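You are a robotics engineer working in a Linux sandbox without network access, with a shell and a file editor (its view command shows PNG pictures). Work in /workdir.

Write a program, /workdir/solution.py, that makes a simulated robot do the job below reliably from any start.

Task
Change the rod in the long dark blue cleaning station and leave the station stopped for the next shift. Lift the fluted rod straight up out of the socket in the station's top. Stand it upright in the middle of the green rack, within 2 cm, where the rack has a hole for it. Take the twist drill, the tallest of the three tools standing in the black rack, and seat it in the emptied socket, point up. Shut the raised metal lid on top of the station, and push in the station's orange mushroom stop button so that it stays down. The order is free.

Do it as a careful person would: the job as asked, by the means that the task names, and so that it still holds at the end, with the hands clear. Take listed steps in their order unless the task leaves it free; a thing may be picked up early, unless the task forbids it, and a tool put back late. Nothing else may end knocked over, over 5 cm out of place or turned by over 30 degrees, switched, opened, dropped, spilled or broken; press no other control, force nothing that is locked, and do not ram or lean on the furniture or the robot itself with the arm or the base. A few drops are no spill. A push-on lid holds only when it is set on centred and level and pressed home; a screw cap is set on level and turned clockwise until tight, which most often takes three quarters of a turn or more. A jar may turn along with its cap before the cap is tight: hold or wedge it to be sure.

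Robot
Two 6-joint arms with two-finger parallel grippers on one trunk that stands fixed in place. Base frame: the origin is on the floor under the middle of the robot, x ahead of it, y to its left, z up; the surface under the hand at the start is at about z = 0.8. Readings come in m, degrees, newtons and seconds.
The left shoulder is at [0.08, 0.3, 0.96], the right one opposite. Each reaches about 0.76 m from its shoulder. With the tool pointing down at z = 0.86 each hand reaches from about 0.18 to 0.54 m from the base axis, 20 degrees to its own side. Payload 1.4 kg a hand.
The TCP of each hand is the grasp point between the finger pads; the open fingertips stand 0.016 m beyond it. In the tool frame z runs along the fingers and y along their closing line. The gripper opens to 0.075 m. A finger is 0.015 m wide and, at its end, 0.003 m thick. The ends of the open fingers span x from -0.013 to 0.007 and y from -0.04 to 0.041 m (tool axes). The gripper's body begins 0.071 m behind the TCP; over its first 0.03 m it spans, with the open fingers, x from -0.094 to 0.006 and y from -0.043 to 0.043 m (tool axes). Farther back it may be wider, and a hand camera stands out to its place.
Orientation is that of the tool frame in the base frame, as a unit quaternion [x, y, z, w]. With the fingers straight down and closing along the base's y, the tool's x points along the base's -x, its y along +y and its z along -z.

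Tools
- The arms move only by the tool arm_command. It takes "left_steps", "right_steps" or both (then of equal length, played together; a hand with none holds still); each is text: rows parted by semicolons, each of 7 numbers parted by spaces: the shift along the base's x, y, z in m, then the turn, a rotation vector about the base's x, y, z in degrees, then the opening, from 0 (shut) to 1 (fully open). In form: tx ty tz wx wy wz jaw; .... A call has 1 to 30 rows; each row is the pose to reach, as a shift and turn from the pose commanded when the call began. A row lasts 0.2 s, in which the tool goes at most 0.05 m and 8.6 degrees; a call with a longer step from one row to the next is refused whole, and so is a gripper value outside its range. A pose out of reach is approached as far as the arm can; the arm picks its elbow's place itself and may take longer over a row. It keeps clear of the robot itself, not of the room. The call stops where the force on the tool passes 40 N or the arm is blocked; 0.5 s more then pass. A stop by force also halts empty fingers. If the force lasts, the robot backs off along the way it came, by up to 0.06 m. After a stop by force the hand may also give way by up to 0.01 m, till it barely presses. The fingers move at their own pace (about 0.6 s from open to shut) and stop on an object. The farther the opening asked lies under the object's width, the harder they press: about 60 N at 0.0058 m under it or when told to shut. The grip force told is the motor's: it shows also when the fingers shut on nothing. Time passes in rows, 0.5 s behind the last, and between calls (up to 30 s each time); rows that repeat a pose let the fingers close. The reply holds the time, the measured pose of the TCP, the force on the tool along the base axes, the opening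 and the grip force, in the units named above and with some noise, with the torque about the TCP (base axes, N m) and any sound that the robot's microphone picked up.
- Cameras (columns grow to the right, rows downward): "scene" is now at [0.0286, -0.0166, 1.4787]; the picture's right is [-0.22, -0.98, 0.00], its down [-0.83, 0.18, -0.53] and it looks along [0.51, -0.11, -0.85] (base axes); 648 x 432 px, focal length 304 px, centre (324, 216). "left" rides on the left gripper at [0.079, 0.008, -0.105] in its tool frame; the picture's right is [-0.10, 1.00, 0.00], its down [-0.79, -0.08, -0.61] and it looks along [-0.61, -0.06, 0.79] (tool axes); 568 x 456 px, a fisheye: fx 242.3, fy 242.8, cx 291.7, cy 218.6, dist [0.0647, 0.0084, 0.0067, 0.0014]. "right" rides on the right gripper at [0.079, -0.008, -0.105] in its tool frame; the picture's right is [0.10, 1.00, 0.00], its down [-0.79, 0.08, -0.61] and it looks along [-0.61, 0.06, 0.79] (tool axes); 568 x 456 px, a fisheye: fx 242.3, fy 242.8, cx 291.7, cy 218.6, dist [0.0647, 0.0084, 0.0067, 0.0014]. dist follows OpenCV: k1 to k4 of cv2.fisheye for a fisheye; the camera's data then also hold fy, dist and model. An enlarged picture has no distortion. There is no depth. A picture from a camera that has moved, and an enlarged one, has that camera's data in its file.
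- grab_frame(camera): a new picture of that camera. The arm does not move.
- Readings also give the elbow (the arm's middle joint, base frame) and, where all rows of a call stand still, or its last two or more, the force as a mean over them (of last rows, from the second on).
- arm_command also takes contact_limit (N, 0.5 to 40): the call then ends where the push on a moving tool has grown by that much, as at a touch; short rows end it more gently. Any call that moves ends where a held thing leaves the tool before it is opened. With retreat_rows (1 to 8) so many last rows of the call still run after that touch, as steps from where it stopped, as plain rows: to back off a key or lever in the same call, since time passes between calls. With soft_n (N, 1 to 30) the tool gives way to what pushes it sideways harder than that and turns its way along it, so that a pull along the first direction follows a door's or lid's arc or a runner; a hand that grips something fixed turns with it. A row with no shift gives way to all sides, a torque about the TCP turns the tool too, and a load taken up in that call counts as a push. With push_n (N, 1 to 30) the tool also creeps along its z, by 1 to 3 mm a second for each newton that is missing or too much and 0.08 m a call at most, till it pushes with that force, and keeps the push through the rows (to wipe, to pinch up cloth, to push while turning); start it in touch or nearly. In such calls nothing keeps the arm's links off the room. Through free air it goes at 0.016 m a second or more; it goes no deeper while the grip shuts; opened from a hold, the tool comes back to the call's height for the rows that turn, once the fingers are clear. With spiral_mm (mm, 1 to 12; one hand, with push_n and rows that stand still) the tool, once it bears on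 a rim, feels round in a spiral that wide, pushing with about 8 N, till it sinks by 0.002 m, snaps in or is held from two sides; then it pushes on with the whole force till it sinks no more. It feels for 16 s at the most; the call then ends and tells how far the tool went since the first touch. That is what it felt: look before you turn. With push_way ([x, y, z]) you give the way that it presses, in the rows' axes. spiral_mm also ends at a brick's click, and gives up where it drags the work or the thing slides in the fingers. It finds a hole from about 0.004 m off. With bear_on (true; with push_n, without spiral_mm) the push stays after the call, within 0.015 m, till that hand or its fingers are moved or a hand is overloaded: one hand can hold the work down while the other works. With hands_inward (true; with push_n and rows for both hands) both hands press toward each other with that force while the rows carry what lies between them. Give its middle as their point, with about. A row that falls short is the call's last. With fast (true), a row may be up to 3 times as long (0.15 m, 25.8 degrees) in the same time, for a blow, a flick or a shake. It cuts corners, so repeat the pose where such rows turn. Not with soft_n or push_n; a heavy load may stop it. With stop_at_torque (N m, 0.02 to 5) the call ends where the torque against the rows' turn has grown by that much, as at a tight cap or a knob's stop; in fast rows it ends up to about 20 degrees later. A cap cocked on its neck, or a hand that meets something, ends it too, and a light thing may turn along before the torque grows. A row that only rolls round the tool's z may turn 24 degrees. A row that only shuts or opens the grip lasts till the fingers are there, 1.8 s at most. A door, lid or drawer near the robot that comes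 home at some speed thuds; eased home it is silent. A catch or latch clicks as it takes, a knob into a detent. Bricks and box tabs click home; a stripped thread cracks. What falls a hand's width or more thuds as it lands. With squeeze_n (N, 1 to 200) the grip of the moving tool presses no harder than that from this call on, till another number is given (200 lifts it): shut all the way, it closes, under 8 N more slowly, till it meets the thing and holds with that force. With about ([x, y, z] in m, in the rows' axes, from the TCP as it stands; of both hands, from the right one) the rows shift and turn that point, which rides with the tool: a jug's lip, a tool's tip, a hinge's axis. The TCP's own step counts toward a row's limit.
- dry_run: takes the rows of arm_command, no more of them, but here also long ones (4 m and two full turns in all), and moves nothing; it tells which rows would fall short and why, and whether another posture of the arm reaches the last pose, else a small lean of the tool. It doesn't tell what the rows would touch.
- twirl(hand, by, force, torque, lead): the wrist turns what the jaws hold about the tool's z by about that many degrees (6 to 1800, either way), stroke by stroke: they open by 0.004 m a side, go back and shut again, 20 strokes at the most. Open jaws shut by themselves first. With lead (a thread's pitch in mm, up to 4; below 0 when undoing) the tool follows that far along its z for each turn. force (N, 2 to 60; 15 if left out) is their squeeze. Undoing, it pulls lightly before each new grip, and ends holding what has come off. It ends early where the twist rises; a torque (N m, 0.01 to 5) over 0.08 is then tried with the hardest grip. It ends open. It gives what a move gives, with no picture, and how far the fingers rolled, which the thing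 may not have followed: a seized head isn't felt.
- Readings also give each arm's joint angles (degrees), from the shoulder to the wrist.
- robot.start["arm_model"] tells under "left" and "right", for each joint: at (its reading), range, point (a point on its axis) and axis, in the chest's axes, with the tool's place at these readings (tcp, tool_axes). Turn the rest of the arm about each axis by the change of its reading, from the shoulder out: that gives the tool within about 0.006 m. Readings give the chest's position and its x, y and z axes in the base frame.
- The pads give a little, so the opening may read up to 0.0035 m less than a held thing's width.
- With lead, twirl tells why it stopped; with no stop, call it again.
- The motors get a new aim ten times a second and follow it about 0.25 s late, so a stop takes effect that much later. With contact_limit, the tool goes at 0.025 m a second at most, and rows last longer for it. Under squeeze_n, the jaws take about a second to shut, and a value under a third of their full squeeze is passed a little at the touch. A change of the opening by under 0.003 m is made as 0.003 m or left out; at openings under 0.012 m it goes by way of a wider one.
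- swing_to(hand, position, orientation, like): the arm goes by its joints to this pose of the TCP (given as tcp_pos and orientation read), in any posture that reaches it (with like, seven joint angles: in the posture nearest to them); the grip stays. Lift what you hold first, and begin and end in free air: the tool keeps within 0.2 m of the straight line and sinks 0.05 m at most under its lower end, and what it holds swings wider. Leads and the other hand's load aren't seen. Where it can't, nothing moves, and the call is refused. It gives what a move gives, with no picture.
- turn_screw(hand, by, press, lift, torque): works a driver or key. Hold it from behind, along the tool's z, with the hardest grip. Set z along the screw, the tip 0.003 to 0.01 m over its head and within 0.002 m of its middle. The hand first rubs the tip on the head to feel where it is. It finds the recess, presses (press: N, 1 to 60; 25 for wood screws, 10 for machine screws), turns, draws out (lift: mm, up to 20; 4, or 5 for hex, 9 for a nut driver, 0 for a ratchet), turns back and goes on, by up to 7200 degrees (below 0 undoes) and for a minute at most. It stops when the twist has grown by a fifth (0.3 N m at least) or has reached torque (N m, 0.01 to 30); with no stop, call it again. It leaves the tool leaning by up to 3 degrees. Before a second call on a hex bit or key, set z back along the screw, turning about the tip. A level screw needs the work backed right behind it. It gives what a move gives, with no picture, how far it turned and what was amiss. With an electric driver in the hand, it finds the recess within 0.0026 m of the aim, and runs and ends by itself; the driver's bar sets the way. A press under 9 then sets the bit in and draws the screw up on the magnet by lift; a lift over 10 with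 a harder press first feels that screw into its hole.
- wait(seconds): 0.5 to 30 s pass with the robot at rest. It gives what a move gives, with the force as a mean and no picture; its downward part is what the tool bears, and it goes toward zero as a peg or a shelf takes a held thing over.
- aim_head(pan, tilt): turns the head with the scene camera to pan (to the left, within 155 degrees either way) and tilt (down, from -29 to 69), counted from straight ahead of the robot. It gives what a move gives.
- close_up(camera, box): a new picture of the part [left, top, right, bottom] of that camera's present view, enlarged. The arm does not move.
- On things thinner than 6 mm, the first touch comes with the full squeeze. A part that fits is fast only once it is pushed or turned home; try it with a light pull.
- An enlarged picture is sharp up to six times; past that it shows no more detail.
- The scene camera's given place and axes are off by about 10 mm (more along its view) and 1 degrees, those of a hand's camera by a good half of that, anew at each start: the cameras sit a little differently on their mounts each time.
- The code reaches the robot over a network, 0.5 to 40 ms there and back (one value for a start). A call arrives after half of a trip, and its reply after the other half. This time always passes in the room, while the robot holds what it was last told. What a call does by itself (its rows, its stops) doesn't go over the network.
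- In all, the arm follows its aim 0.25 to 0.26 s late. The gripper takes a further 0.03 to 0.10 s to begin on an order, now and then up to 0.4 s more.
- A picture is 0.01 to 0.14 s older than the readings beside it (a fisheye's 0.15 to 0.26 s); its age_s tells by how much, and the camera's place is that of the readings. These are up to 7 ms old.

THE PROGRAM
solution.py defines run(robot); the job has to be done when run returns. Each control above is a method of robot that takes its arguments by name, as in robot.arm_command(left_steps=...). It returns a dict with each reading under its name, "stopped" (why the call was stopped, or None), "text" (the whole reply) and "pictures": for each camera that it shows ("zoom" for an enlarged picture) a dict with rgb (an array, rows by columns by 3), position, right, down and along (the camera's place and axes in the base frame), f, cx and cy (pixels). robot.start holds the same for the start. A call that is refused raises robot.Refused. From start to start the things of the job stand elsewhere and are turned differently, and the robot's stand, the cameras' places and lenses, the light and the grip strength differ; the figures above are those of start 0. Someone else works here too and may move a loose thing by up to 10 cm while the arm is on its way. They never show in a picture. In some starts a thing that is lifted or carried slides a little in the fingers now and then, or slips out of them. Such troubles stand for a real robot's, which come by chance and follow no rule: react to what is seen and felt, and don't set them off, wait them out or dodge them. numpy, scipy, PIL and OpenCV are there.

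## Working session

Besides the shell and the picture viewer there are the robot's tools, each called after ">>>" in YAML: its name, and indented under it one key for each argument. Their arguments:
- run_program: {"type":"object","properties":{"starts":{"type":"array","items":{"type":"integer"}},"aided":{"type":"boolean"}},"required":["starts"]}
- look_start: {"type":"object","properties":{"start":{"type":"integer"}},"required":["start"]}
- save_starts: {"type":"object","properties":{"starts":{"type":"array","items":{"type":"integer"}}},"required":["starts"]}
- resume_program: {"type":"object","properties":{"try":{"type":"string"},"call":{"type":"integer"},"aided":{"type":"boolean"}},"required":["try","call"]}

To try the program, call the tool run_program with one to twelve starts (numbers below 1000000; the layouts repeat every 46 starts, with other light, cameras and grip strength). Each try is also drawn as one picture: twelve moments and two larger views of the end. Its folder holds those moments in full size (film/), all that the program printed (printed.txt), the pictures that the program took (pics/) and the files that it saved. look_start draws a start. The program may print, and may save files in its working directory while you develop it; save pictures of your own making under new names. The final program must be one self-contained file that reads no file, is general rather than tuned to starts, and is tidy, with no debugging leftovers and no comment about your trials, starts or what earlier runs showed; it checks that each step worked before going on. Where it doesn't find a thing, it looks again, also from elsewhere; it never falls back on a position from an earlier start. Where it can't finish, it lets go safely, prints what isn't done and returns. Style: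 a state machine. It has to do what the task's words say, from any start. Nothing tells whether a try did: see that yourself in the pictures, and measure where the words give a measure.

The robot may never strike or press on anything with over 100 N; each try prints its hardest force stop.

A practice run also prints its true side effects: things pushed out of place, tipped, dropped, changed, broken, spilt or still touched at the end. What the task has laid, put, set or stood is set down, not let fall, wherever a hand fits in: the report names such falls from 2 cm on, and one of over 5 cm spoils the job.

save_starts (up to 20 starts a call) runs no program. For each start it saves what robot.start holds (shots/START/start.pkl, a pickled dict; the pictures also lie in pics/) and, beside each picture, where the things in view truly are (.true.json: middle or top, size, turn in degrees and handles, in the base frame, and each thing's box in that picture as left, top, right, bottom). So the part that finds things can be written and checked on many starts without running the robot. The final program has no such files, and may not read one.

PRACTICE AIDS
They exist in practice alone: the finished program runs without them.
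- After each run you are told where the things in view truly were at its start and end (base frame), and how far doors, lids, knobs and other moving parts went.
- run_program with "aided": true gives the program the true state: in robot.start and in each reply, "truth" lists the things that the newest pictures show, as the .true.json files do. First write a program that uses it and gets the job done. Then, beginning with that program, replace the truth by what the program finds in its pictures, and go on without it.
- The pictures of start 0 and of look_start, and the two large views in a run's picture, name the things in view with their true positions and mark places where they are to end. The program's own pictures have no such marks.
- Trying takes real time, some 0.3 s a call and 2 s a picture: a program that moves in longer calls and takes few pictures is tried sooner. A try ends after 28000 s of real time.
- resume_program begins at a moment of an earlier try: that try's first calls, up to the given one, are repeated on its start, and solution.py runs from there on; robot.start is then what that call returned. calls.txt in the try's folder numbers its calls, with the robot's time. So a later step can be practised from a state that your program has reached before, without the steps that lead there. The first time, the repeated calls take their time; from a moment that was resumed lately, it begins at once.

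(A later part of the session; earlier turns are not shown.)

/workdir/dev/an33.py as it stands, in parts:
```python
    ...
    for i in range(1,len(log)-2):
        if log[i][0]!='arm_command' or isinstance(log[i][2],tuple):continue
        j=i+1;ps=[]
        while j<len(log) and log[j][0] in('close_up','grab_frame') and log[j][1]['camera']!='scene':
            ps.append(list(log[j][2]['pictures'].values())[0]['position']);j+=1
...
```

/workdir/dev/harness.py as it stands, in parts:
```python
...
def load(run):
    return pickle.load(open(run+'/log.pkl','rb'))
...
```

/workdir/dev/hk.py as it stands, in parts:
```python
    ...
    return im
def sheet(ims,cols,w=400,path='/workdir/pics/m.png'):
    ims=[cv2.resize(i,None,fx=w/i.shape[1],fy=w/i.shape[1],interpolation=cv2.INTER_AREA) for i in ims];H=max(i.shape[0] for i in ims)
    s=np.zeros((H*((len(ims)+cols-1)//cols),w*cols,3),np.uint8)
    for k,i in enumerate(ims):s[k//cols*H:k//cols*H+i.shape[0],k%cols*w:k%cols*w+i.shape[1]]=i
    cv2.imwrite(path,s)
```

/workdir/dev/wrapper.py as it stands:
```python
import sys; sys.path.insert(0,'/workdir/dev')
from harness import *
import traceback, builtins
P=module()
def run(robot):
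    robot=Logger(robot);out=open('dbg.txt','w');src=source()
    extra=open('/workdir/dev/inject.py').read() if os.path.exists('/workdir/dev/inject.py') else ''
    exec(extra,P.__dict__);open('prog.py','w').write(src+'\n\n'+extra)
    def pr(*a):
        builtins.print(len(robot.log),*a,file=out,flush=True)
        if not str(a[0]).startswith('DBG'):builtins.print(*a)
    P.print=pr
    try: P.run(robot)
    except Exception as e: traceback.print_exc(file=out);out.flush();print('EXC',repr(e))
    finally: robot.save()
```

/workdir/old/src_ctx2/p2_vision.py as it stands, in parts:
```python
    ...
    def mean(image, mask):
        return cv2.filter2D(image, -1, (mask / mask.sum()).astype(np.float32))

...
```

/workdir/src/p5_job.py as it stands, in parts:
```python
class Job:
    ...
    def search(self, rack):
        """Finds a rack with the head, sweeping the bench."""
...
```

```bash
cd /workdir; ls runs/044_start245 runs/044_start245/pics | head -30; ls runs/044_start245/pics | wc -l; awk '{print $1,$4}' runs/044_start245/calls.txt | awk '$1>150' | tr '\n' ' ' | sed 's/arm_command/a/g; s/close_up/C/g; s/grab_frame/G/g' | cut -c1-1800
```

```text
runs/044_start245:
calls.txt
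film
film.png
pics
printed.txt
solution.py

runs/044_start245/pics:
000_left.json
000_left.png
000_right.json
000_right.png
000_scene.json
000_scene.png
006_zoom.json
006_zoom.png
008_zoom.json
008_zoom.png
017_zoom.json
017_zoom.png
019_zoom.json
019_zoom.png
024_scene.json
024_scene.png
026_scene.json
026_scene.png
027_zoom.json
027_zoom.png
028_scene.json
300
151 a 152 a 153 a 154 a 155 C 156 a 157 a 158 C 159 a 160 a 161 a 162 a 163 a 164 a 165 a 166 a 167 a 168 a 169 a 170 C 171 a 172 C 173 a 174 C 175 a 176 a 177 C 178 C 179 a 180 C 181 C 182 a 183 C 184 a 185 C 186 a 187 C 188 a 189 C 190 a 191 a 192 a 193 wait 194 C 195 C 196 a 197 a 198 C 199 a 200 C 201 a 202 C 203 a 204 a 205 C 206 C 207 a 208 a 209 C 210 a 211 C 212 a 213 C 214 a 215 C 216 C 217 a 218 a 219 C 220 a 221 C 222 a 223 C 224 a 225 a 226 C 227 a 228 a 229 a 230 wait 231 G 232 C 233 a 234 a 235 a 236 C 237 a 238 C 239 a 240 C 241 a 242 C 243 C 244 a 245 a 246 a 247 C 248 a 249 C 250 a 251 C 252 a 253 C 254 C 255 a 256 a 257 C 258 a 259 C 260 a 261 C 262 a 263 C 264 C 265 a 266 a 267 C 268 C 269 a 270 C 271 a 272 C 273 a 274 C 275 a 276 C 277 a 278 C 279 a 280 a 281 C 282 C 283 a 284 C 285 a 286 C 287 a 288 C 289 a 290 C 291 a 292 C 293 a 294 C 295 a 296 C 297 a 298 C 299 a 300 a 301 C 302 C 303 a 304 C 305 a 306 C 307 a 308 C 309 a 310 a 311 a 312 a 313 a 314 a 315 a 316 a 317 a 318 a 319 a 320 wait 321 G 322 C 323 C 324 a 325 a 326 a 327 a 328 C 329 a 330 a 331 C 332 a 333 a 334 a 335 a 336 a 337 a 338 a 339 a 340 a 341 wait 342 C 343 C 344 a 345 a 346 C 347 a 348 C 349 a 350 C 351 a 352 a 353 C 354 C 355 a 356 C 357 C 358 a 359 C 360 a 361 C 362 a 363 C 364 a 365 C 366 a 367 C 368 a 369 C 370 a 371 a 372 a 373 a 374 a 375 a 376 a 377 a 378 wait 379 C 380 C 381 C 382 a 383 a 384 a 
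```

View /workdir/runs/044_start247/film.png

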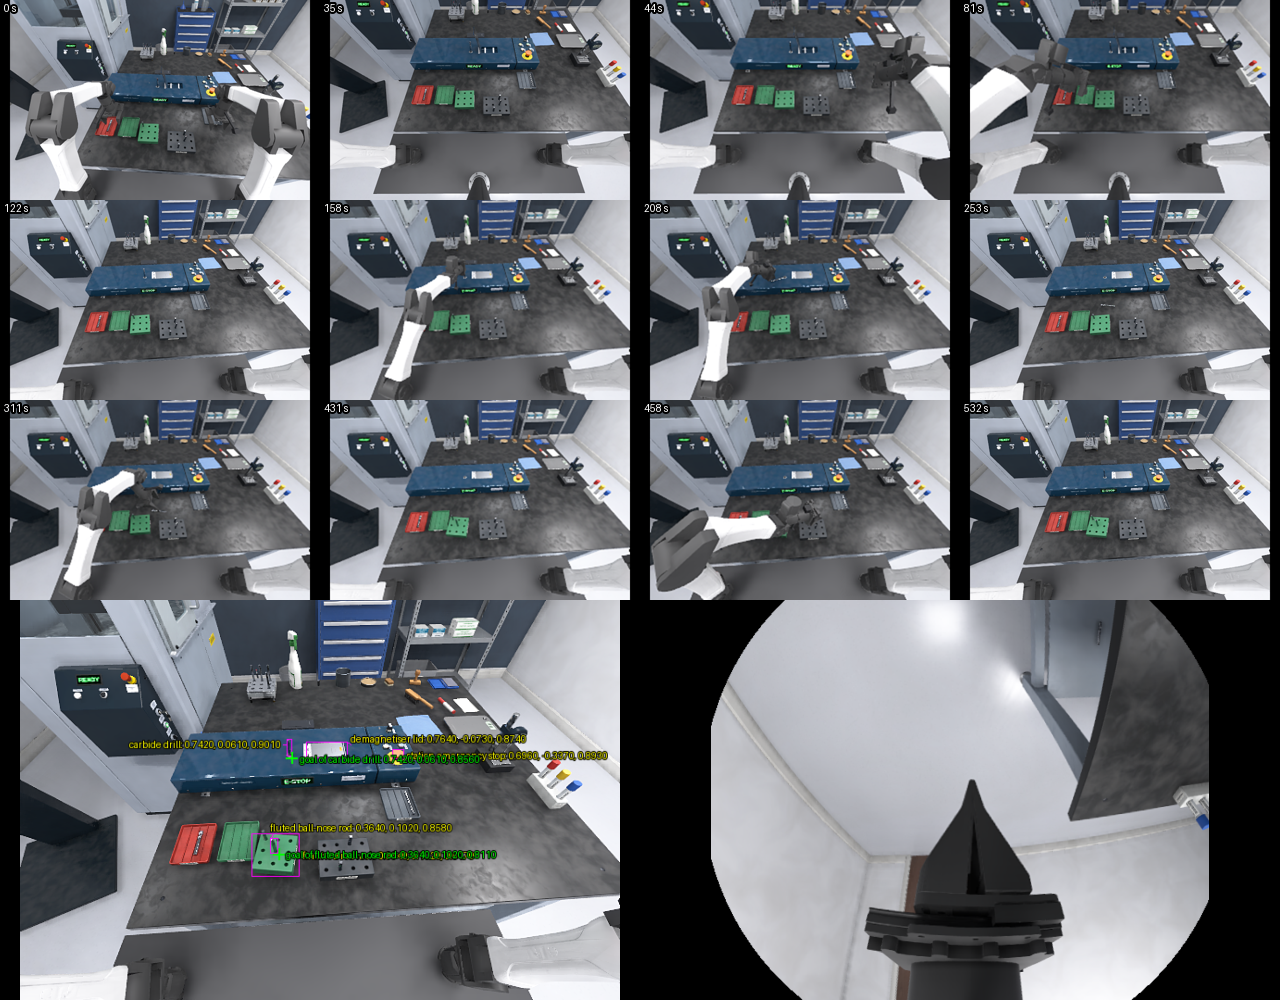

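```bash
cd /workdir; cat > dev/pp.py <<'EOF'
# pp.py run cols width n,n,... : sheet of a run's own pictures
import sys,glob,cv2,numpy as np
run,cols,w=sys.argv[1],int(sys.argv[2]),int(sys.argv[3]);ims=[]
for n in sys.argv[4].split(','):
    f=glob.glob(f'/workdir/runs/{run}/pics/{int(n):03d}_*.png')
    if not f:continue
    im=cv2.imread(f[0]);im=cv2.resize(im,None,fx=w/im.shape[1],fy=w/im.shape[1],interpolation=cv2.INTER_AREA);cv2.putText(im,n,(4,14),0,0.5,(0,255,255),1);ims.append(im)
H=max(i.shape[0] for i in ims);s=np.zeros((H*((len(ims)+cols-1)//cols),w*cols,3),np.uint8)
for k,i in enumerate(ims):s[k//cols*H:k//cols*H+i.shape[0],k%cols*w:k%cols*w+i.shape[1]]=i
cv2.imwrite('/workdir/pics/m.png',s)
EOF
python3 dev/pp.py 044_start245 5 280 170,174,177,180,183,185,187,189,205,209,215,219,221,223,226
```

```text
(no output)
```

View /workdir/pics/m.png

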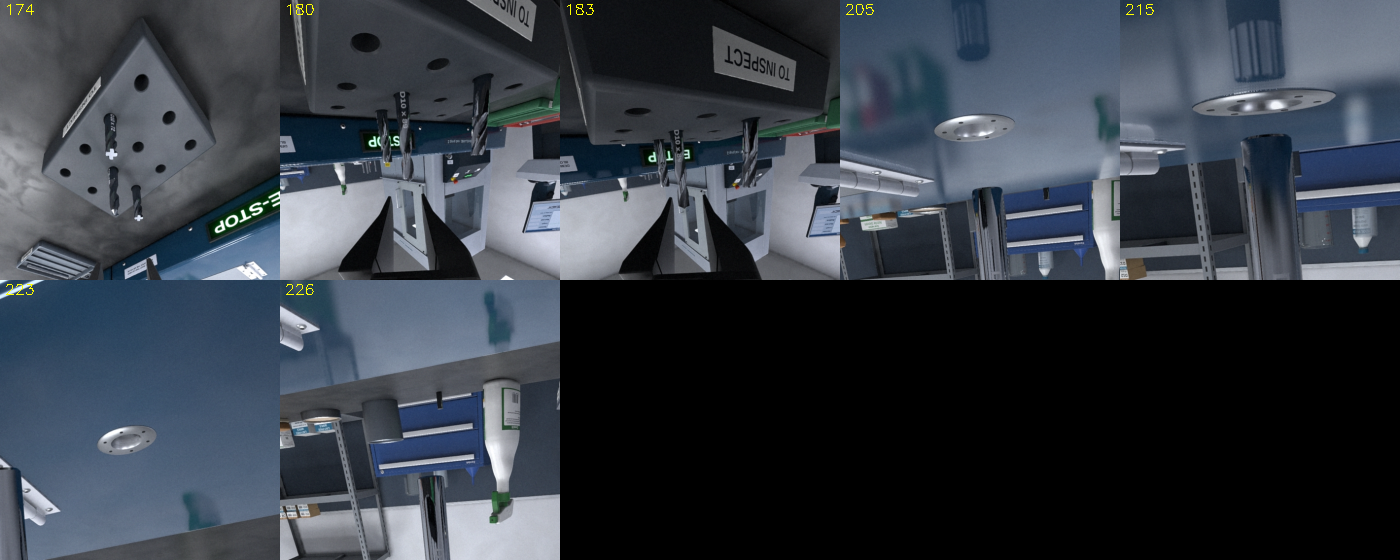

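```bash
cd /workdir; ls runs/044_start245/pics | grep png | awk -F_ '$1>=165 && $1<=300' | sed 's/.png//; s/_zoom//' | tr '\n' ' '; head -3 runs/044_start245/calls.txt; cat runs/044_start245/printed.txt
```

```text
165 166 167 173_left 174 180 183 197 199 201 204 205 207 208 210 212 215 217 222 223 226 228 231 234 235 238 240 242 244 245 248 250 252 256 261_left 262 267 269 271 273 274 278 281 283 285 286 289 291 293 295 296 299 300 1 1.6 s arm_command
2 3.1 s arm_command
3 4.3 s swing_to
set_piece: the socket was lost from view
set_piece: the socket was lost from view
```

```bash
cd /workdir; python3 dev/pp.py 044_start245 6 230 204,205,207,210,212,215,217,231,234,238,240,242,244,245,248,250,252,256
```

```text
(no output)
```

View /workdir/pics/m.png

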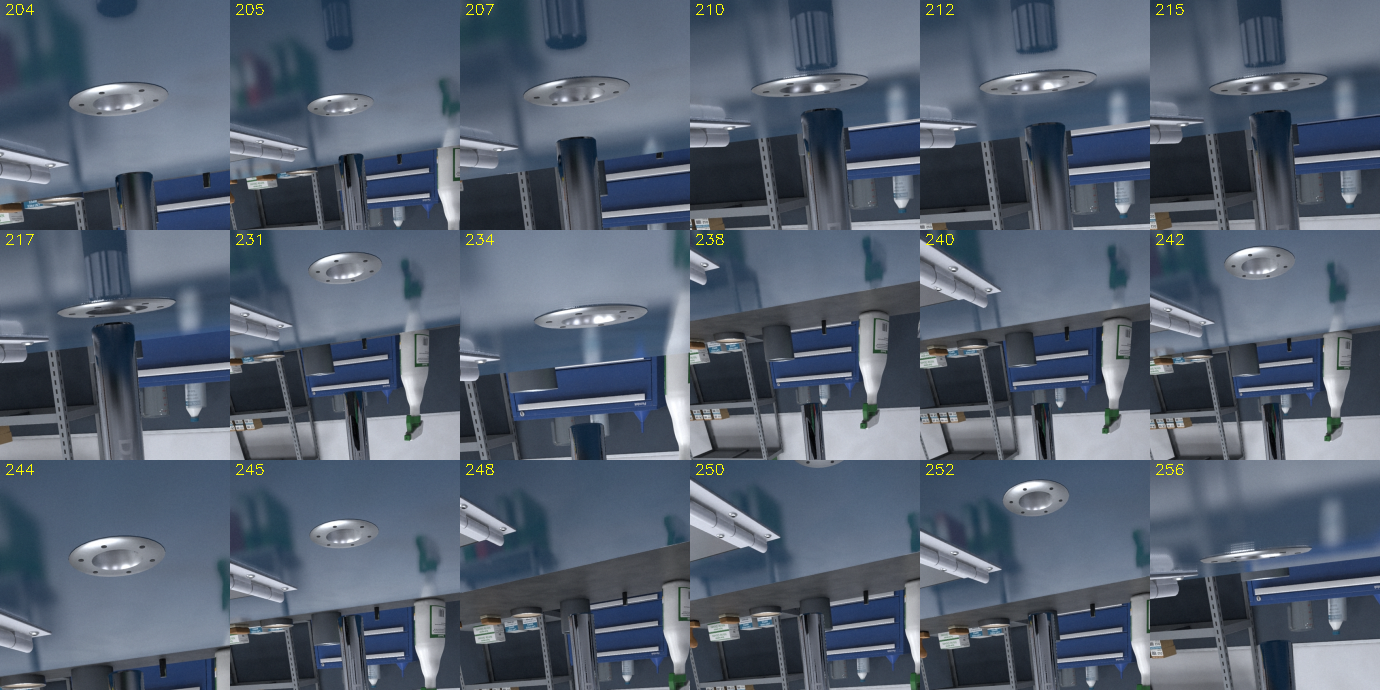

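```bash
cd /workdir/dev; cp wrapper.py ../solution.py; cat an16.py | head -30
```

```text
from walk import *
run=sys.argv[1];a,b=int(sys.argv[2]),int(sys.argv[3]);key=sys.argv[4]
st,log=load('/workdir/runs/'+run);last=None
for i in range(a-1,b):
    n,kw,r=log[i]
    if isinstance(r,tuple):continue
    t=r.get('truth') or [];t=t['things'] if isinstance(t,dict) else t
    s=[f"{x['name'][:8]} {x.get('centre')} tilt {x.get('tilt')} yaw {x.get('yaw')}" for x in t if any(k in x['name'] for k in key.split(','))]
    h='right' if 'right' in str(kw) else 'left'
    print(i+1,n[:5],r.get(h+'_tcp_pos'),r.get(h+'_grip_width'),r.get('stopped') or '',s if s!=last else '');last=s
```

>>> run_program:
  starts: [245,247]
  aided: true

```text
start 245: the program ran to its end; ended at 316 s after 222 calls; force stops 0; side effects: none; picture: runs/045_start245/film.png
truly, at the start (base frame, m): fluted ball-nose rod middle [0.742, 0.061, 0.906], turned 0.0 degrees; finished rod rack middle [0.37, 0.223, 0.817], turned 93.0 degrees; carbide drill middle [0.45, -0.044, 0.852], turned 141.0 degrees; station rod socket top [0.742, 0.061, 0.856], turned 0.0 degrees; demagnetiser lid middle [0.764, 0.01, 0.946], turned to 105.0 degrees (shut 0.0, open 105.0); station emergency stop middle [0.696, -0.337, 0.899], slid to 0.0 (shut 0.0, open 0.006); short end mill middle [0.406, 0.263, 0.844], turned 93.0 degrees; grey rod tray middle [0.535, -0.32, 0.808], turned 0.0 degrees; carbide rod blank middle [0.535, -0.358, 0.809], turned -90.0 degrees; green rod tray middle [0.535, 0.295, 0.808], turned 0.0 degrees; thick end mill middle [0.535, 0.423, 0.81], turned -90.0 degrees; short end mill middle [0.488, -0.044, 0.844], turned -125.0 degrees; red rod tray middle [0.535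, 0.435, 0.808], turned 0.0 degrees; incoming rod rack middle [0.45, -0.025, 0.817], turned 0.0 degrees; short end mill middle [0.412, -0.006, 0.844], turned 47.0 degrees
truly, at the end (base frame, m): fluted ball-nose rod middle [0.37, 0.224, 0.858], turned -12.0 degrees; finished rod rack middle [0.37, 0.223, 0.817], turned 93.0 degrees; carbide drill middle [0.743, 0.061, 0.901], turned 87.0 degrees; station rod socket top [0.742, 0.061, 0.856], turned 0.0 degrees; demagnetiser lid middle [0.764, -0.073, 0.874], turned to -0.0 degrees (shut 0.0, open 105.0); station emergency stop middle [0.696, -0.337, 0.893], slid to 0.006 (shut 0.0, open 0.006)
truly, parts that move: demagnetiser lid turns from 0 (shut) to 105 (open) degrees: 105 at the start, -0 to 105 on the way, -0 at the end; station emergency stop slides from 0 (shut) to 6 (open) mm: 0 at the start, 0 to 6 on the way, 6 at the end; station power selector turns from 0 (shut) to 60 (open) degrees: 60 at the start, 60 to 60 on the way, 60 at the end; gauge lifting lever slides from 0 (shut) to 22 (open) mm: -0 at the start, -0 to -0 on the way, -0 at the end; blow button slides from 0 (shut) to 4 (open) mm: -0 at the start, -0 to -0 on the way, -0 at the end; stop button slides from 0 (shut) to 4 (open) mm: -0 at the start, -0 to -0 on the way, -0 at the end; demag button slides from 0 (shut) to 4 (open) mm: -0 at the start, -0 to -0 on the way, -0 at the end; reset button slides from 0 (shut) to 4 (open) mm: -0 at the start, -0 to -0 on the way, -0 at the end

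start 247: the program ran to its end; ended at 292 s after 202 calls; force stops 0; side effects: none; picture: runs/045_start247/film.png
truly, at the start (base frame, m): fluted ball-nose rod middle [0.742, 0.061, 0.906], turned 0.0 degrees; finished rod rack middle [0.379, 0.089, 0.817], turned 91.0 degrees; carbide drill middle [0.336, -0.119, 0.852], turned 141.0 degrees; station rod socket top [0.742, 0.061, 0.856], turned 0.0 degrees; demagnetiser lid middle [0.764, 0.01, 0.946], turned to 105.0 degrees (shut 0.0, open 105.0); station emergency stop middle [0.696, -0.337, 0.899], slid to 0.0 (shut 0.0, open 0.006); thick end mill middle [0.421, 0.348, 0.81], turned -90.0 degrees; red rod tray middle [0.421, 0.36, 0.808], turned 0.0 degrees; green rod tray middle [0.421, 0.22, 0.808], turned 0.0 degrees; grey rod tray middle [0.535, -0.32, 0.808], turned 0.0 degrees; carbide rod blank middle [0.535, -0.358, 0.809], turned -90.0 degrees; short end mill middle [0.416, 0.128, 0.844], turned 91.0 degrees; short end mill middle [0.374, -0.119, 0.844], turned -125.0 degrees; incoming rod rack middle [0.336, -0.1, 0.817], turned 0.0 degrees; short end mill middle [0.298, -0.081, 0.844], turned 47.0 degrees
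truly, at the end (base frame, m): fluted ball-nose rod middle [0.379, 0.089, 0.858], turned -15.0 degrees; finished rod rack middle [0.379, 0.089, 0.817], turned 91.0 degrees; carbide drill middle [0.743, 0.061, 0.901], turned -168.0 degrees; station rod socket top [0.742, 0.061, 0.856], turned 0.0 degrees; demagnetiser lid middle [0.764, -0.073, 0.874], turned to -0.0 degrees (shut 0.0, open 105.0); station emergency stop middle [0.696, -0.337, 0.893], slid to 0.006 (shut 0.0, open 0.006)
truly, parts that move: demagnetiser lid turns from 0 (shut) to 105 (open) degrees: 105 at the start, -0 to 105 on the way, -0 at the end; station emergency stop slides from 0 (shut) to 6 (open) mm: 0 at the start, 0 to 6 on the way, 6 at the end; station power selector turns from 0 (shut) to 60 (open) degrees: 60 at the start, 60 to 60 on the way, 60 at the end; gauge lifting lever slides from 0 (shut) to 22 (open) mm: -0 at the start, -0 to -0 on the way, -0 at the end; blow button slides from 0 (shut) to 4 (open) mm: -0 at the start, -0 to -0 on the way, -0 at the end; stop button slides from 0 (shut) to 4 (open) mm: -0 at the start, -0 to -0 on the way, -0 at the end; demag button slides from 0 (shut) to 4 (open) mm: -0 at the start, -0 to -0 on the way, -0 at the end; reset button slides from 0 (shut) to 4 (open) mm: -0 at the start, -0 to -0 on the way, -0 at the end
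```

```bash
cd /workdir; python3 - <<'EOF'
import json,glob,numpy as np
for n in (197,199,201,204,205,207,210,212,215,217,226,228,231,234,235,238,240,242,244,245,248,250,252,256):
    f=glob.glob(f'runs/044_start245/pics/{n:03d}_*.json')[0];d=json.load(open(f))
    if n==197:print(d.keys())
    print(n,np.round(d['position'],4),np.round(d['along'],2),round(d['f']))
EOF
awk '$1>=160' runs/045_start245/dbg.txt | grep -E "held|slid|seek|down|put|plan" | cut -c1-150; python3 dev/pp.py 044_start245 6 230 197,199,201,205,208,226,228,231,235,245,252,254
```

```text
dict_keys(['position', 'right', 'down', 'along', 'f', 'cx', 'cy', 'age_s'])
197 [0.6192 0.1343 0.9658] [ 0.87 -0.4   0.29] 732
199 [0.6118 0.1059 0.9597] [ 0.86 -0.41  0.29] 732
201 [0.6211 0.1194 0.9506] [ 0.87 -0.4   0.3 ] 732
204 [0.6308 0.1163 0.9176] [ 0.86 -0.4   0.31] 1089
205 [0.6308 0.1163 0.9176] [ 0.86 -0.4   0.31] 728
207 [0.6327 0.1132 0.91  ] [ 0.86 -0.41  0.31] 1161
210 [0.6411 0.1128 0.8986] [ 0.85 -0.4   0.36] 1199
212 [0.6409 0.1112 0.8997] [ 0.84 -0.4   0.37] 1180
215 [0.6406 0.1105 0.8971] [ 0.84 -0.39  0.37] 1201
217 [0.639  0.1103 0.894 ] [ 0.84 -0.39  0.37] 1229
226 [0.6393 0.1079 0.9439] [ 0.84 -0.28  0.46] 630
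228 [0.6327 0.0797 0.9366] [ 0.84 -0.28  0.47] 630
231 [0.6358 0.0961 0.9202] [ 0.84 -0.28  0.46] 630
234 [0.638  0.0934 0.8991] [ 0.83 -0.27  0.49] 1014
235 [0.638  0.0934 0.899 ] [ 0.83 -0.27  0.49] 593
238 [0.6413 0.115  0.9446] [ 0.81 -0.29  0.51] 593
240 [0.6351 0.0863 0.9327] [ 0.81 -0.3   0.5 ] 593
242 [0.6341 0.1018 0.9238] [ 0.82 -0.29  0.49] 593
244 [0.6264 0.1045 0.926 ] [ 0.89 -0.32  0.32] 1016
245 [0.6264 0.1045 0.926 ] [ 0.89 -0.32  0.32] 726
248 [0.6209 0.1306 0.9658] [ 0.86 -0.4   0.31] 736
250 [0.6192 0.1063 0.955 ] [ 0.86 -0.41  0.32] 736
252 [0.6215 0.117  0.9431] [ 0.86 -0.4   0.3 ] 736
256 [0.6448 0.1078 0.8903] [ 0.76 -0.36  0.54] 1006
161 DBG held 0.0086 [65.   0.7 23.9] [-0.938  0.016 -0.347]
167 DBG put 1.5 0
174 DBG slid [(np.float64(2.75), [-1.5, -0.2, 0.2])]
177 DBG slid [(np.float64(2.32), [2.3, -0.3, -0.6]), (np.float64(1.05), [-0.2, -3.0, -18.7])]
180 DBG slid [(np.float64(2.88), [-1.4, 0.6, 0.4])]
180 DBG seek [-1.6 -6. ] 19.5 [-1.6 -0.7]
182 DBG seek [0.4 0.6] 1.9 [-0.3 -0. ]
184 DBG down [ 0.9  1.9 -0. ]
186 DBG down [ 5.7  4.6 -0.6]
190 DBG slid [(np.float64(2.83), [-1.0, -0.2, 0.6])]
190 DBG seek [-1.9 -0.2] 8.7 [0.3 0.1]
192 DBG seek [1.5 1.4] 6.1 [0.2 0. ]
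194 DBG seek [-2.2  0.5] -0.4 [0.8 0.1]
196 DBG seek [ 0.3 -1. ] 8.3 [-0.3  0.1]
198 DBG seek [-1.7 -0.7] 2.7 [0.3 0.1]
200 DBG seek [ 1.7 -0.2] 8.6 [-0.5  0.2]
202 DBG seek [-1.8 -0.2] 0.7 [ 0.7 -0. ]
204 DBG down [-1.7  0.2 -0.2]
206 DBG down [-0.5  0.  -5.9]
```

View /workdir/pics/m.png

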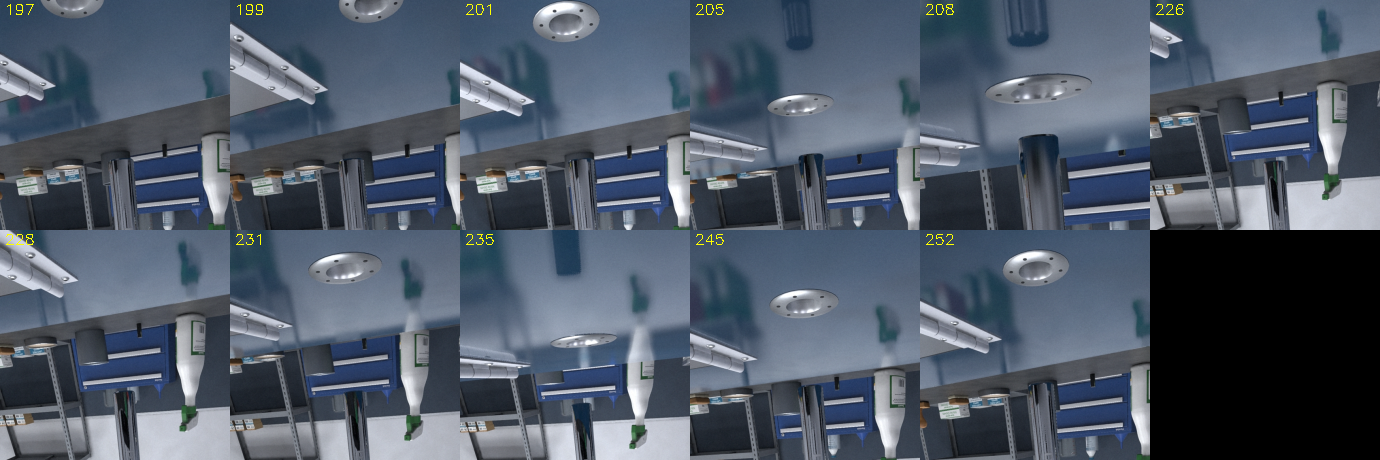

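```bash
cd /workdir; python3 - <<'EOF'
import glob,re,numpy as np
tot=0;rows=[]
for f in sorted(glob.glob('runs/0[34]*_start*/dbg.txt')):
    run=f.split('/')[1]
    if int(run[:3])<33 or int(run[:3]) in (40,41,42,43):continue
    seqs=[];cur=None;fetched=False
    for l in open(f):
        if 'DBG held' in l or 'DBG pinch' in l:cur=['F'] if 'pinch' in l else [];seqs.append((int(l.split()[0]),cur))
        m=re.search(r'DBG slid (.*)',l)
        if m and cur is not None:
            e=eval(m.group(1),{'np':np})
            cur.append(max(e)[1] if e else None)
    for c,s in seqs:
        v=[x for x in s if x and x!='F'];tot+=1
        if 'F' not in s and any(abs(x[0])>4 or abs(x[2])>4 for x in v):print(run,c,' '.join('-' if not x else f'({x[0]:.0f},{x[1]:.0f},{x[2]:.0f})' for x in s))
print(tot)
EOF
```

```text
033_start43 84 (-5,-1,1) - (8,0,-2) (0,0,1) (-6,-1,2) (-0,-0,-1) (1,-0,-0)
034_start75 150 (-1,-0,-10) (0,-0,0) (-0,1,-0) (-0,-0,-0) (1,0,0) (-0,-0,-0)
035_start201 86 (-1,1,-14) (-0,-0,0) (0,0,-0)
035_start205 90 (-5,-0,-8) (1,-0,-0) (0,0,-0)
035_start208 83 (6,-1,5) - (2,-0,-0) (-6,1,1) (5,-1,-0) - (-5,1,2)
036_start204 90 (5,0,-1) (-3,0,2) (-1,0,-0)
036_start42 84 (3,2,-0) (1,0,-1) (1,0,1) (-3,-0,1) (-0,0,-0) (-5,-0,1) (-4,-0,0) (-1,0,0)
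037_start212 84 (1,-1,-17) (-2,0,1) (-1,-0,0)
037_start212 149 (-1,-0,-4) (0,-0,-1) (0,0,0) (0,-0,-2)
037_start217 88 (-4,-0,1) (3,0,-6) (2,-0,5)
037_start218 89 (-5,1,2) (1,-0,10) (3,-0,-11)
037_start219 88 (2,-0,0) - (3,-0,-1) (-1,-0,1) (0,0,-0) (-4,-0,1)
037_start220 105 (5,-1,-1) (3,-0,-1) (-2,0,1) (-0,0,-0) (-0,-1,-0)
037_start220 197 (3,-1,-5) (-1,-0,0) (1,0,-0) (-2,0,-1) (-1,-0,0)
037_start222 168 (1,-1,-1) (3,-0,-1) (-0,-0,0) (-5,1,1) (-0,0,0)
038_start217 157 (2,-1,-23) (3,0,-33) -
038_start223 370 (5,0,-14) (4,-0,-2) (-4,0,1) (4,0,-2) (-5,-1,1) (1,-0,-1) (-1,0,1) (0,-0,-0) (-0,-0,0)
039_start226 87 (5,0,-0) (-1,-0,1) (-2,0,0)
039_start228 88 (7,-1,-2) (-8,1,4) (-0,-0,-0) (0,-0,0) (-0,0,-0) (-0,-0,-0)
039_start231 92 (6,2,-4) (-1,0,-0) (-0,-0,1)
039_start233 93 (2,2,-0) (2,0,-0) (2,-0,-1) (1,-0,-0) (1,0,-0) - - - - - (-7,0,2) (1,-0,-1) - (-1,-0,1) -
039_start234 89 - (6,0,-2) (-3,1,3) (4,-0,-1) (-5,0,2)
039_start235 83 (5,-1,-2) (0,0,-0) (-3,-0,1) (2,-0,-1) (0,-0,0) (0,0,-0) (-0,-0,0) (-0,-0,-0) (0,0,-0) (-0,-0,-0) (0,-0,0) (-0,0,0)
159
```

```bash
cd /workdir; python3 - <<'EOF'
import glob,re,numpy as np
for f in sorted(glob.glob('runs/0[34]*_start*/dbg.txt')):
    run=f.split('/')[1]
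    if int(run[:3])<36:continue
    seqs=[];cur=None
    for l in open(f):
        if 'DBG held' in l or 'DBG pinch' in l:cur=['F'] if 'pinch' in l else [];seqs.append((int(l.split()[0]),cur))
        m=re.search(r'DBG slid (.*)',l)
        if m and cur is not None:
            e=eval(m.group(1),{'np':np})
            cur.append(max(e)[1] if e else None)
        if 'DBG down' in l and cur is not None and float(l.strip().rstrip(']').split()[-1])<-3:cur.append('IN')
    for c,s in seqs:
        if 'F' in s and len(s)>1:print(run,c,' '.join('-' if not x else x if isinstance(x,str) else f'({x[0]:.0f},{x[2]:.0f})' for x in s[1:14]))
EOF
```

```text
038_start223 292 (4,3) - (3,-1) (1,-1) (1,0) IN
040_start14 171 (8,4) (2,0) (-1,0) (1,-0) (-0,0) IN
040_start19 137 (3,2) (7,-4) - (0,3) (2,-1) IN (6,-1) -
040_start19 238 - (5,-1) (-3,2) (4,-1) (-1,1) IN
040_start213 169 (13,-1) (0,0) - (-1,0) (-0,0) IN
040_start213 320 (2,5) (19,-2) (-6,4) (-0,-0) (0,-0) (0,-0) (-4,-0) IN
040_start217 344 (-16,7) (13,-25) - (16,7) (1,18) (-1,0) (2,-1) (-2,1) (2,-2) IN
040_start217 657 (3,1) (3,-1) (-2,1) (-0,-0) (1,-1) IN
040_start27 233 (5,3) (-0,0) (1,-0) (-1,0) (0,-0) IN
040_start3 180 - (7,-2) (2,-0) - (-0,-0) (8,-2) (-9,5) IN (7,-2) (-1,1)
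040_start3 294 (7,-2) (4,-1) (-6,3) (6,-3) - IN
040_start3 455 (6,0) (4,0) (-5,2) (1,-1) (0,0) IN
040_start33 228 (1,-7) - (1,6) - (1,0) - (3,-1) IN
040_start9 139 (8,-1) (-5,2) (-2,1) IN
040_start9 288 (7,6) (6,-1) (-1,2) (-5,2) (6,-3) (-4,2) (-0,0) (-1,0) IN
041_start11 164 (3,4) (0,-1) (-2,1) IN
041_start16 163 - (3,-3) (1,0) (-2,0) IN
041_start21 223 (4,0) (4,-1) (-1,1) (-0,0) (-1,-0) (-1,0) IN
041_start21 394 (6,-2) (2,-0) (3,-1) (-4,2) (5,-2) (-6,3) IN
041_start33 179 (4,2) (6,-3) (-5,4) (1,-1) (-1,1) IN
041_start36 265 (7,2) (-2,1) (-0,0) IN
041_start36 441 (7,-1) (3,-0) (-4,1) (2,-1) (-1,1) IN
041_start40 178 - (-3,6) - - - - - - (2,-1) (-11,2) (19,-1) (4,0) (-1,0)
041_start40 528 (0,1) (1,-0) (-1,0) IN
041_start5 239 (10,-2) (-4,3) (3,-1) (-1,1) (1,-1) IN
043_start38 225 (9,8) - (-0,1) (-2,-0) (-0,1) IN
043_start38 435 (3,3) (2,0) (-2,1) (2,-1)
043_start38 589 (5,4) (4,-0) (-2,1) (-1,-0) (2,-1) IN
```

```bash
cd /workdir; cat > dev/an40.py <<'EOF'
import glob,re,numpy as np
data=[]
for f in sorted(glob.glob('/workdir/runs/0[34]*_start*/dbg.txt')):
    run=f.split('/')[-2]
    if int(run[:3])<33 or int(run[:3]) in (42,43):continue
    cur=None
    for l in open(f):
        if 'DBG held' in l or 'DBG pinch' in l:cur=dict(run=run,call=int(l.split()[0]),fetched='pinch' in l,ev=[],x=0.0)
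        if cur is None:continue
        m=re.search(r'DBG slid (.*)',l)
        if m:
            e=eval(m.group(1),{'np':np})
            if e:cur['x']+=max(e)[1][0];cur['ev'].append(cur['x'])
        if 'DBG down' in l:
            v=[float(t) for t in re.search(r'\[(.*)\]',l).group(1).split()]
            if not cur['ev'] or cur['ev'][-1] is not None:cur['ev'].append(None)
            if v[2]<-3:cur['truth']=cur['x']-v[0];data.append(cur);cur=None
print(len(data))
def last(h,f):return h[-1] if h else 0
def med3(h,f):h=([] if f else [0])+h;return np.median(h[-3:]) if h else 0
def medall(h,f):h=([] if f else [0])+h;return np.median(h[-5:]) if h else 0
def clip(c):
    def g(h,f):
        x=0
        for i,m in enumerate(h):x=m if f and i<2 else x+np.clip(m-x,-c,c)
        return x
    return g
def gain(k,c=99):
    def g(h,f):
        x=0
        for i,m in enumerate(h):x=m if f and i<2 else x+np.clip(k*(m-x),-c,c)
        return x
    return g
def prior(h,f):return 0
for fetched in (False,True):
  for name,g in dict(prior=prior,last=last,med3=med3,med5=medall,clip2=clip(2),clip3=clip(3),g5=gain(.5),g7=gain(.7),g7c2=gain(.7,2),g7c3=gain(.7,3),g5c2=gain(.5,2)).items():
    first,alls=[],[]
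    for d in data:
        if d['fetched']!=fetched:continue
        h=[];n=0
        for e in d['ev']:
            if e is None:
                err=g(h,fetched)-d['truth'];alls.append(err)
                if not n:first.append(err)
                n+=1
            else:h.append(e)
    a=np.array(first);b=np.array(alls)
    print(fetched,name.ljust(6),len(a),'mean %.2f sd %.2f  >1.5: %.2f >2.5: %.2f >4: %.2f'%(a.mean(),a.std(),*[(abs(a-np.median(a))>t).mean() for t in (1.5,2.5,4)]),'| all sd %.2f'%b.std())
EOF
python3 dev/an40.py
```

```text
157
False prior  132 mean -0.42 sd 2.82  >1.5: 0.23 >2.5: 0.10 >4: 0.05 | all sd 2.71
False last   132 mean 0.31 sd 1.57  >1.5: 0.14 >2.5: 0.07 >4: 0.05 | all sd 1.57
False med3   132 mean 0.23 sd 2.06  >1.5: 0.18 >2.5: 0.10 >4: 0.05 | all sd 2.09
False med5   132 mean 0.16 sd 2.40  >1.5: 0.14 >2.5: 0.08 >4: 0.03 | all sd 2.37
False clip2  132 mean 0.14 sd 2.55  >1.5: 0.14 >2.5: 0.07 >4: 0.05 | all sd 2.36
False clip3  132 mean 0.17 sd 2.43  >1.5: 0.14 >2.5: 0.07 >4: 0.05 | all sd 2.20
False g5     132 mean 0.30 sd 1.81  >1.5: 0.15 >2.5: 0.07 >4: 0.04 | all sd 1.79
False g7     132 mean 0.35 sd 1.65  >1.5: 0.12 >2.5: 0.08 >4: 0.05 | all sd 1.65
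False g7c2   132 mean 0.20 sd 2.53  >1.5: 0.12 >2.5: 0.08 >4: 0.05 | all sd 2.33
False g7c3   132 mean 0.24 sd 2.40  >1.5: 0.12 >2.5: 0.08 >4: 0.05 | all sd 2.18
False g5c2   132 mean 0.20 sd 2.51  >1.5: 0.14 >2.5: 0.06 >4: 0.04 | all sd 2.32
True prior  25 mean -6.55 sd 3.36  >1.5: 0.60 >2.5: 0.40 >4: 0.32 | all sd 3.45
True last   25 mean -0.00 sd 2.90  >1.5: 0.20 >2.5: 0.16 >4: 0.08 | all sd 4.69
True med3   25 mean 0.05 sd 2.92  >1.5: 0.32 >2.5: 0.12 >4: 0.04 | all sd 3.85
True med5   25 mean -0.04 sd 2.88  >1.5: 0.32 >2.5: 0.08 >4: 0.04 | all sd 3.83
True clip2  25 mean -0.10 sd 3.23  >1.5: 0.24 >2.5: 0.20 >4: 0.08 | all sd 3.99
True clip3  25 mean 0.13 sd 2.94  >1.5: 0.20 >2.5: 0.16 >4: 0.04 | all sd 3.85
True g5     25 mean 0.22 sd 2.93  >1.5: 0.28 >2.5: 0.08 >4: 0.04 | all sd 4.14
True g7     25 mean 0.14 sd 2.86  >1.5: 0.24 >2.5: 0.08 >4: 0.04 | all sd 4.32
True g7c2   25 mean -0.05 sd 3.23  >1.5: 0.24 >2.5: 0.16 >4: 0.08 | all sd 4.00
True g7c3   25 mean 0.10 sd 2.92  >1.5: 0.24 >2.5: 0.12 >4: 0.04 | all sd 3.84
True g5c2   25 mean 0.00 sd 3.26  >1.5: 0.24 >2.5: 0.12 >4: 0.12 | all sd 4.06
```

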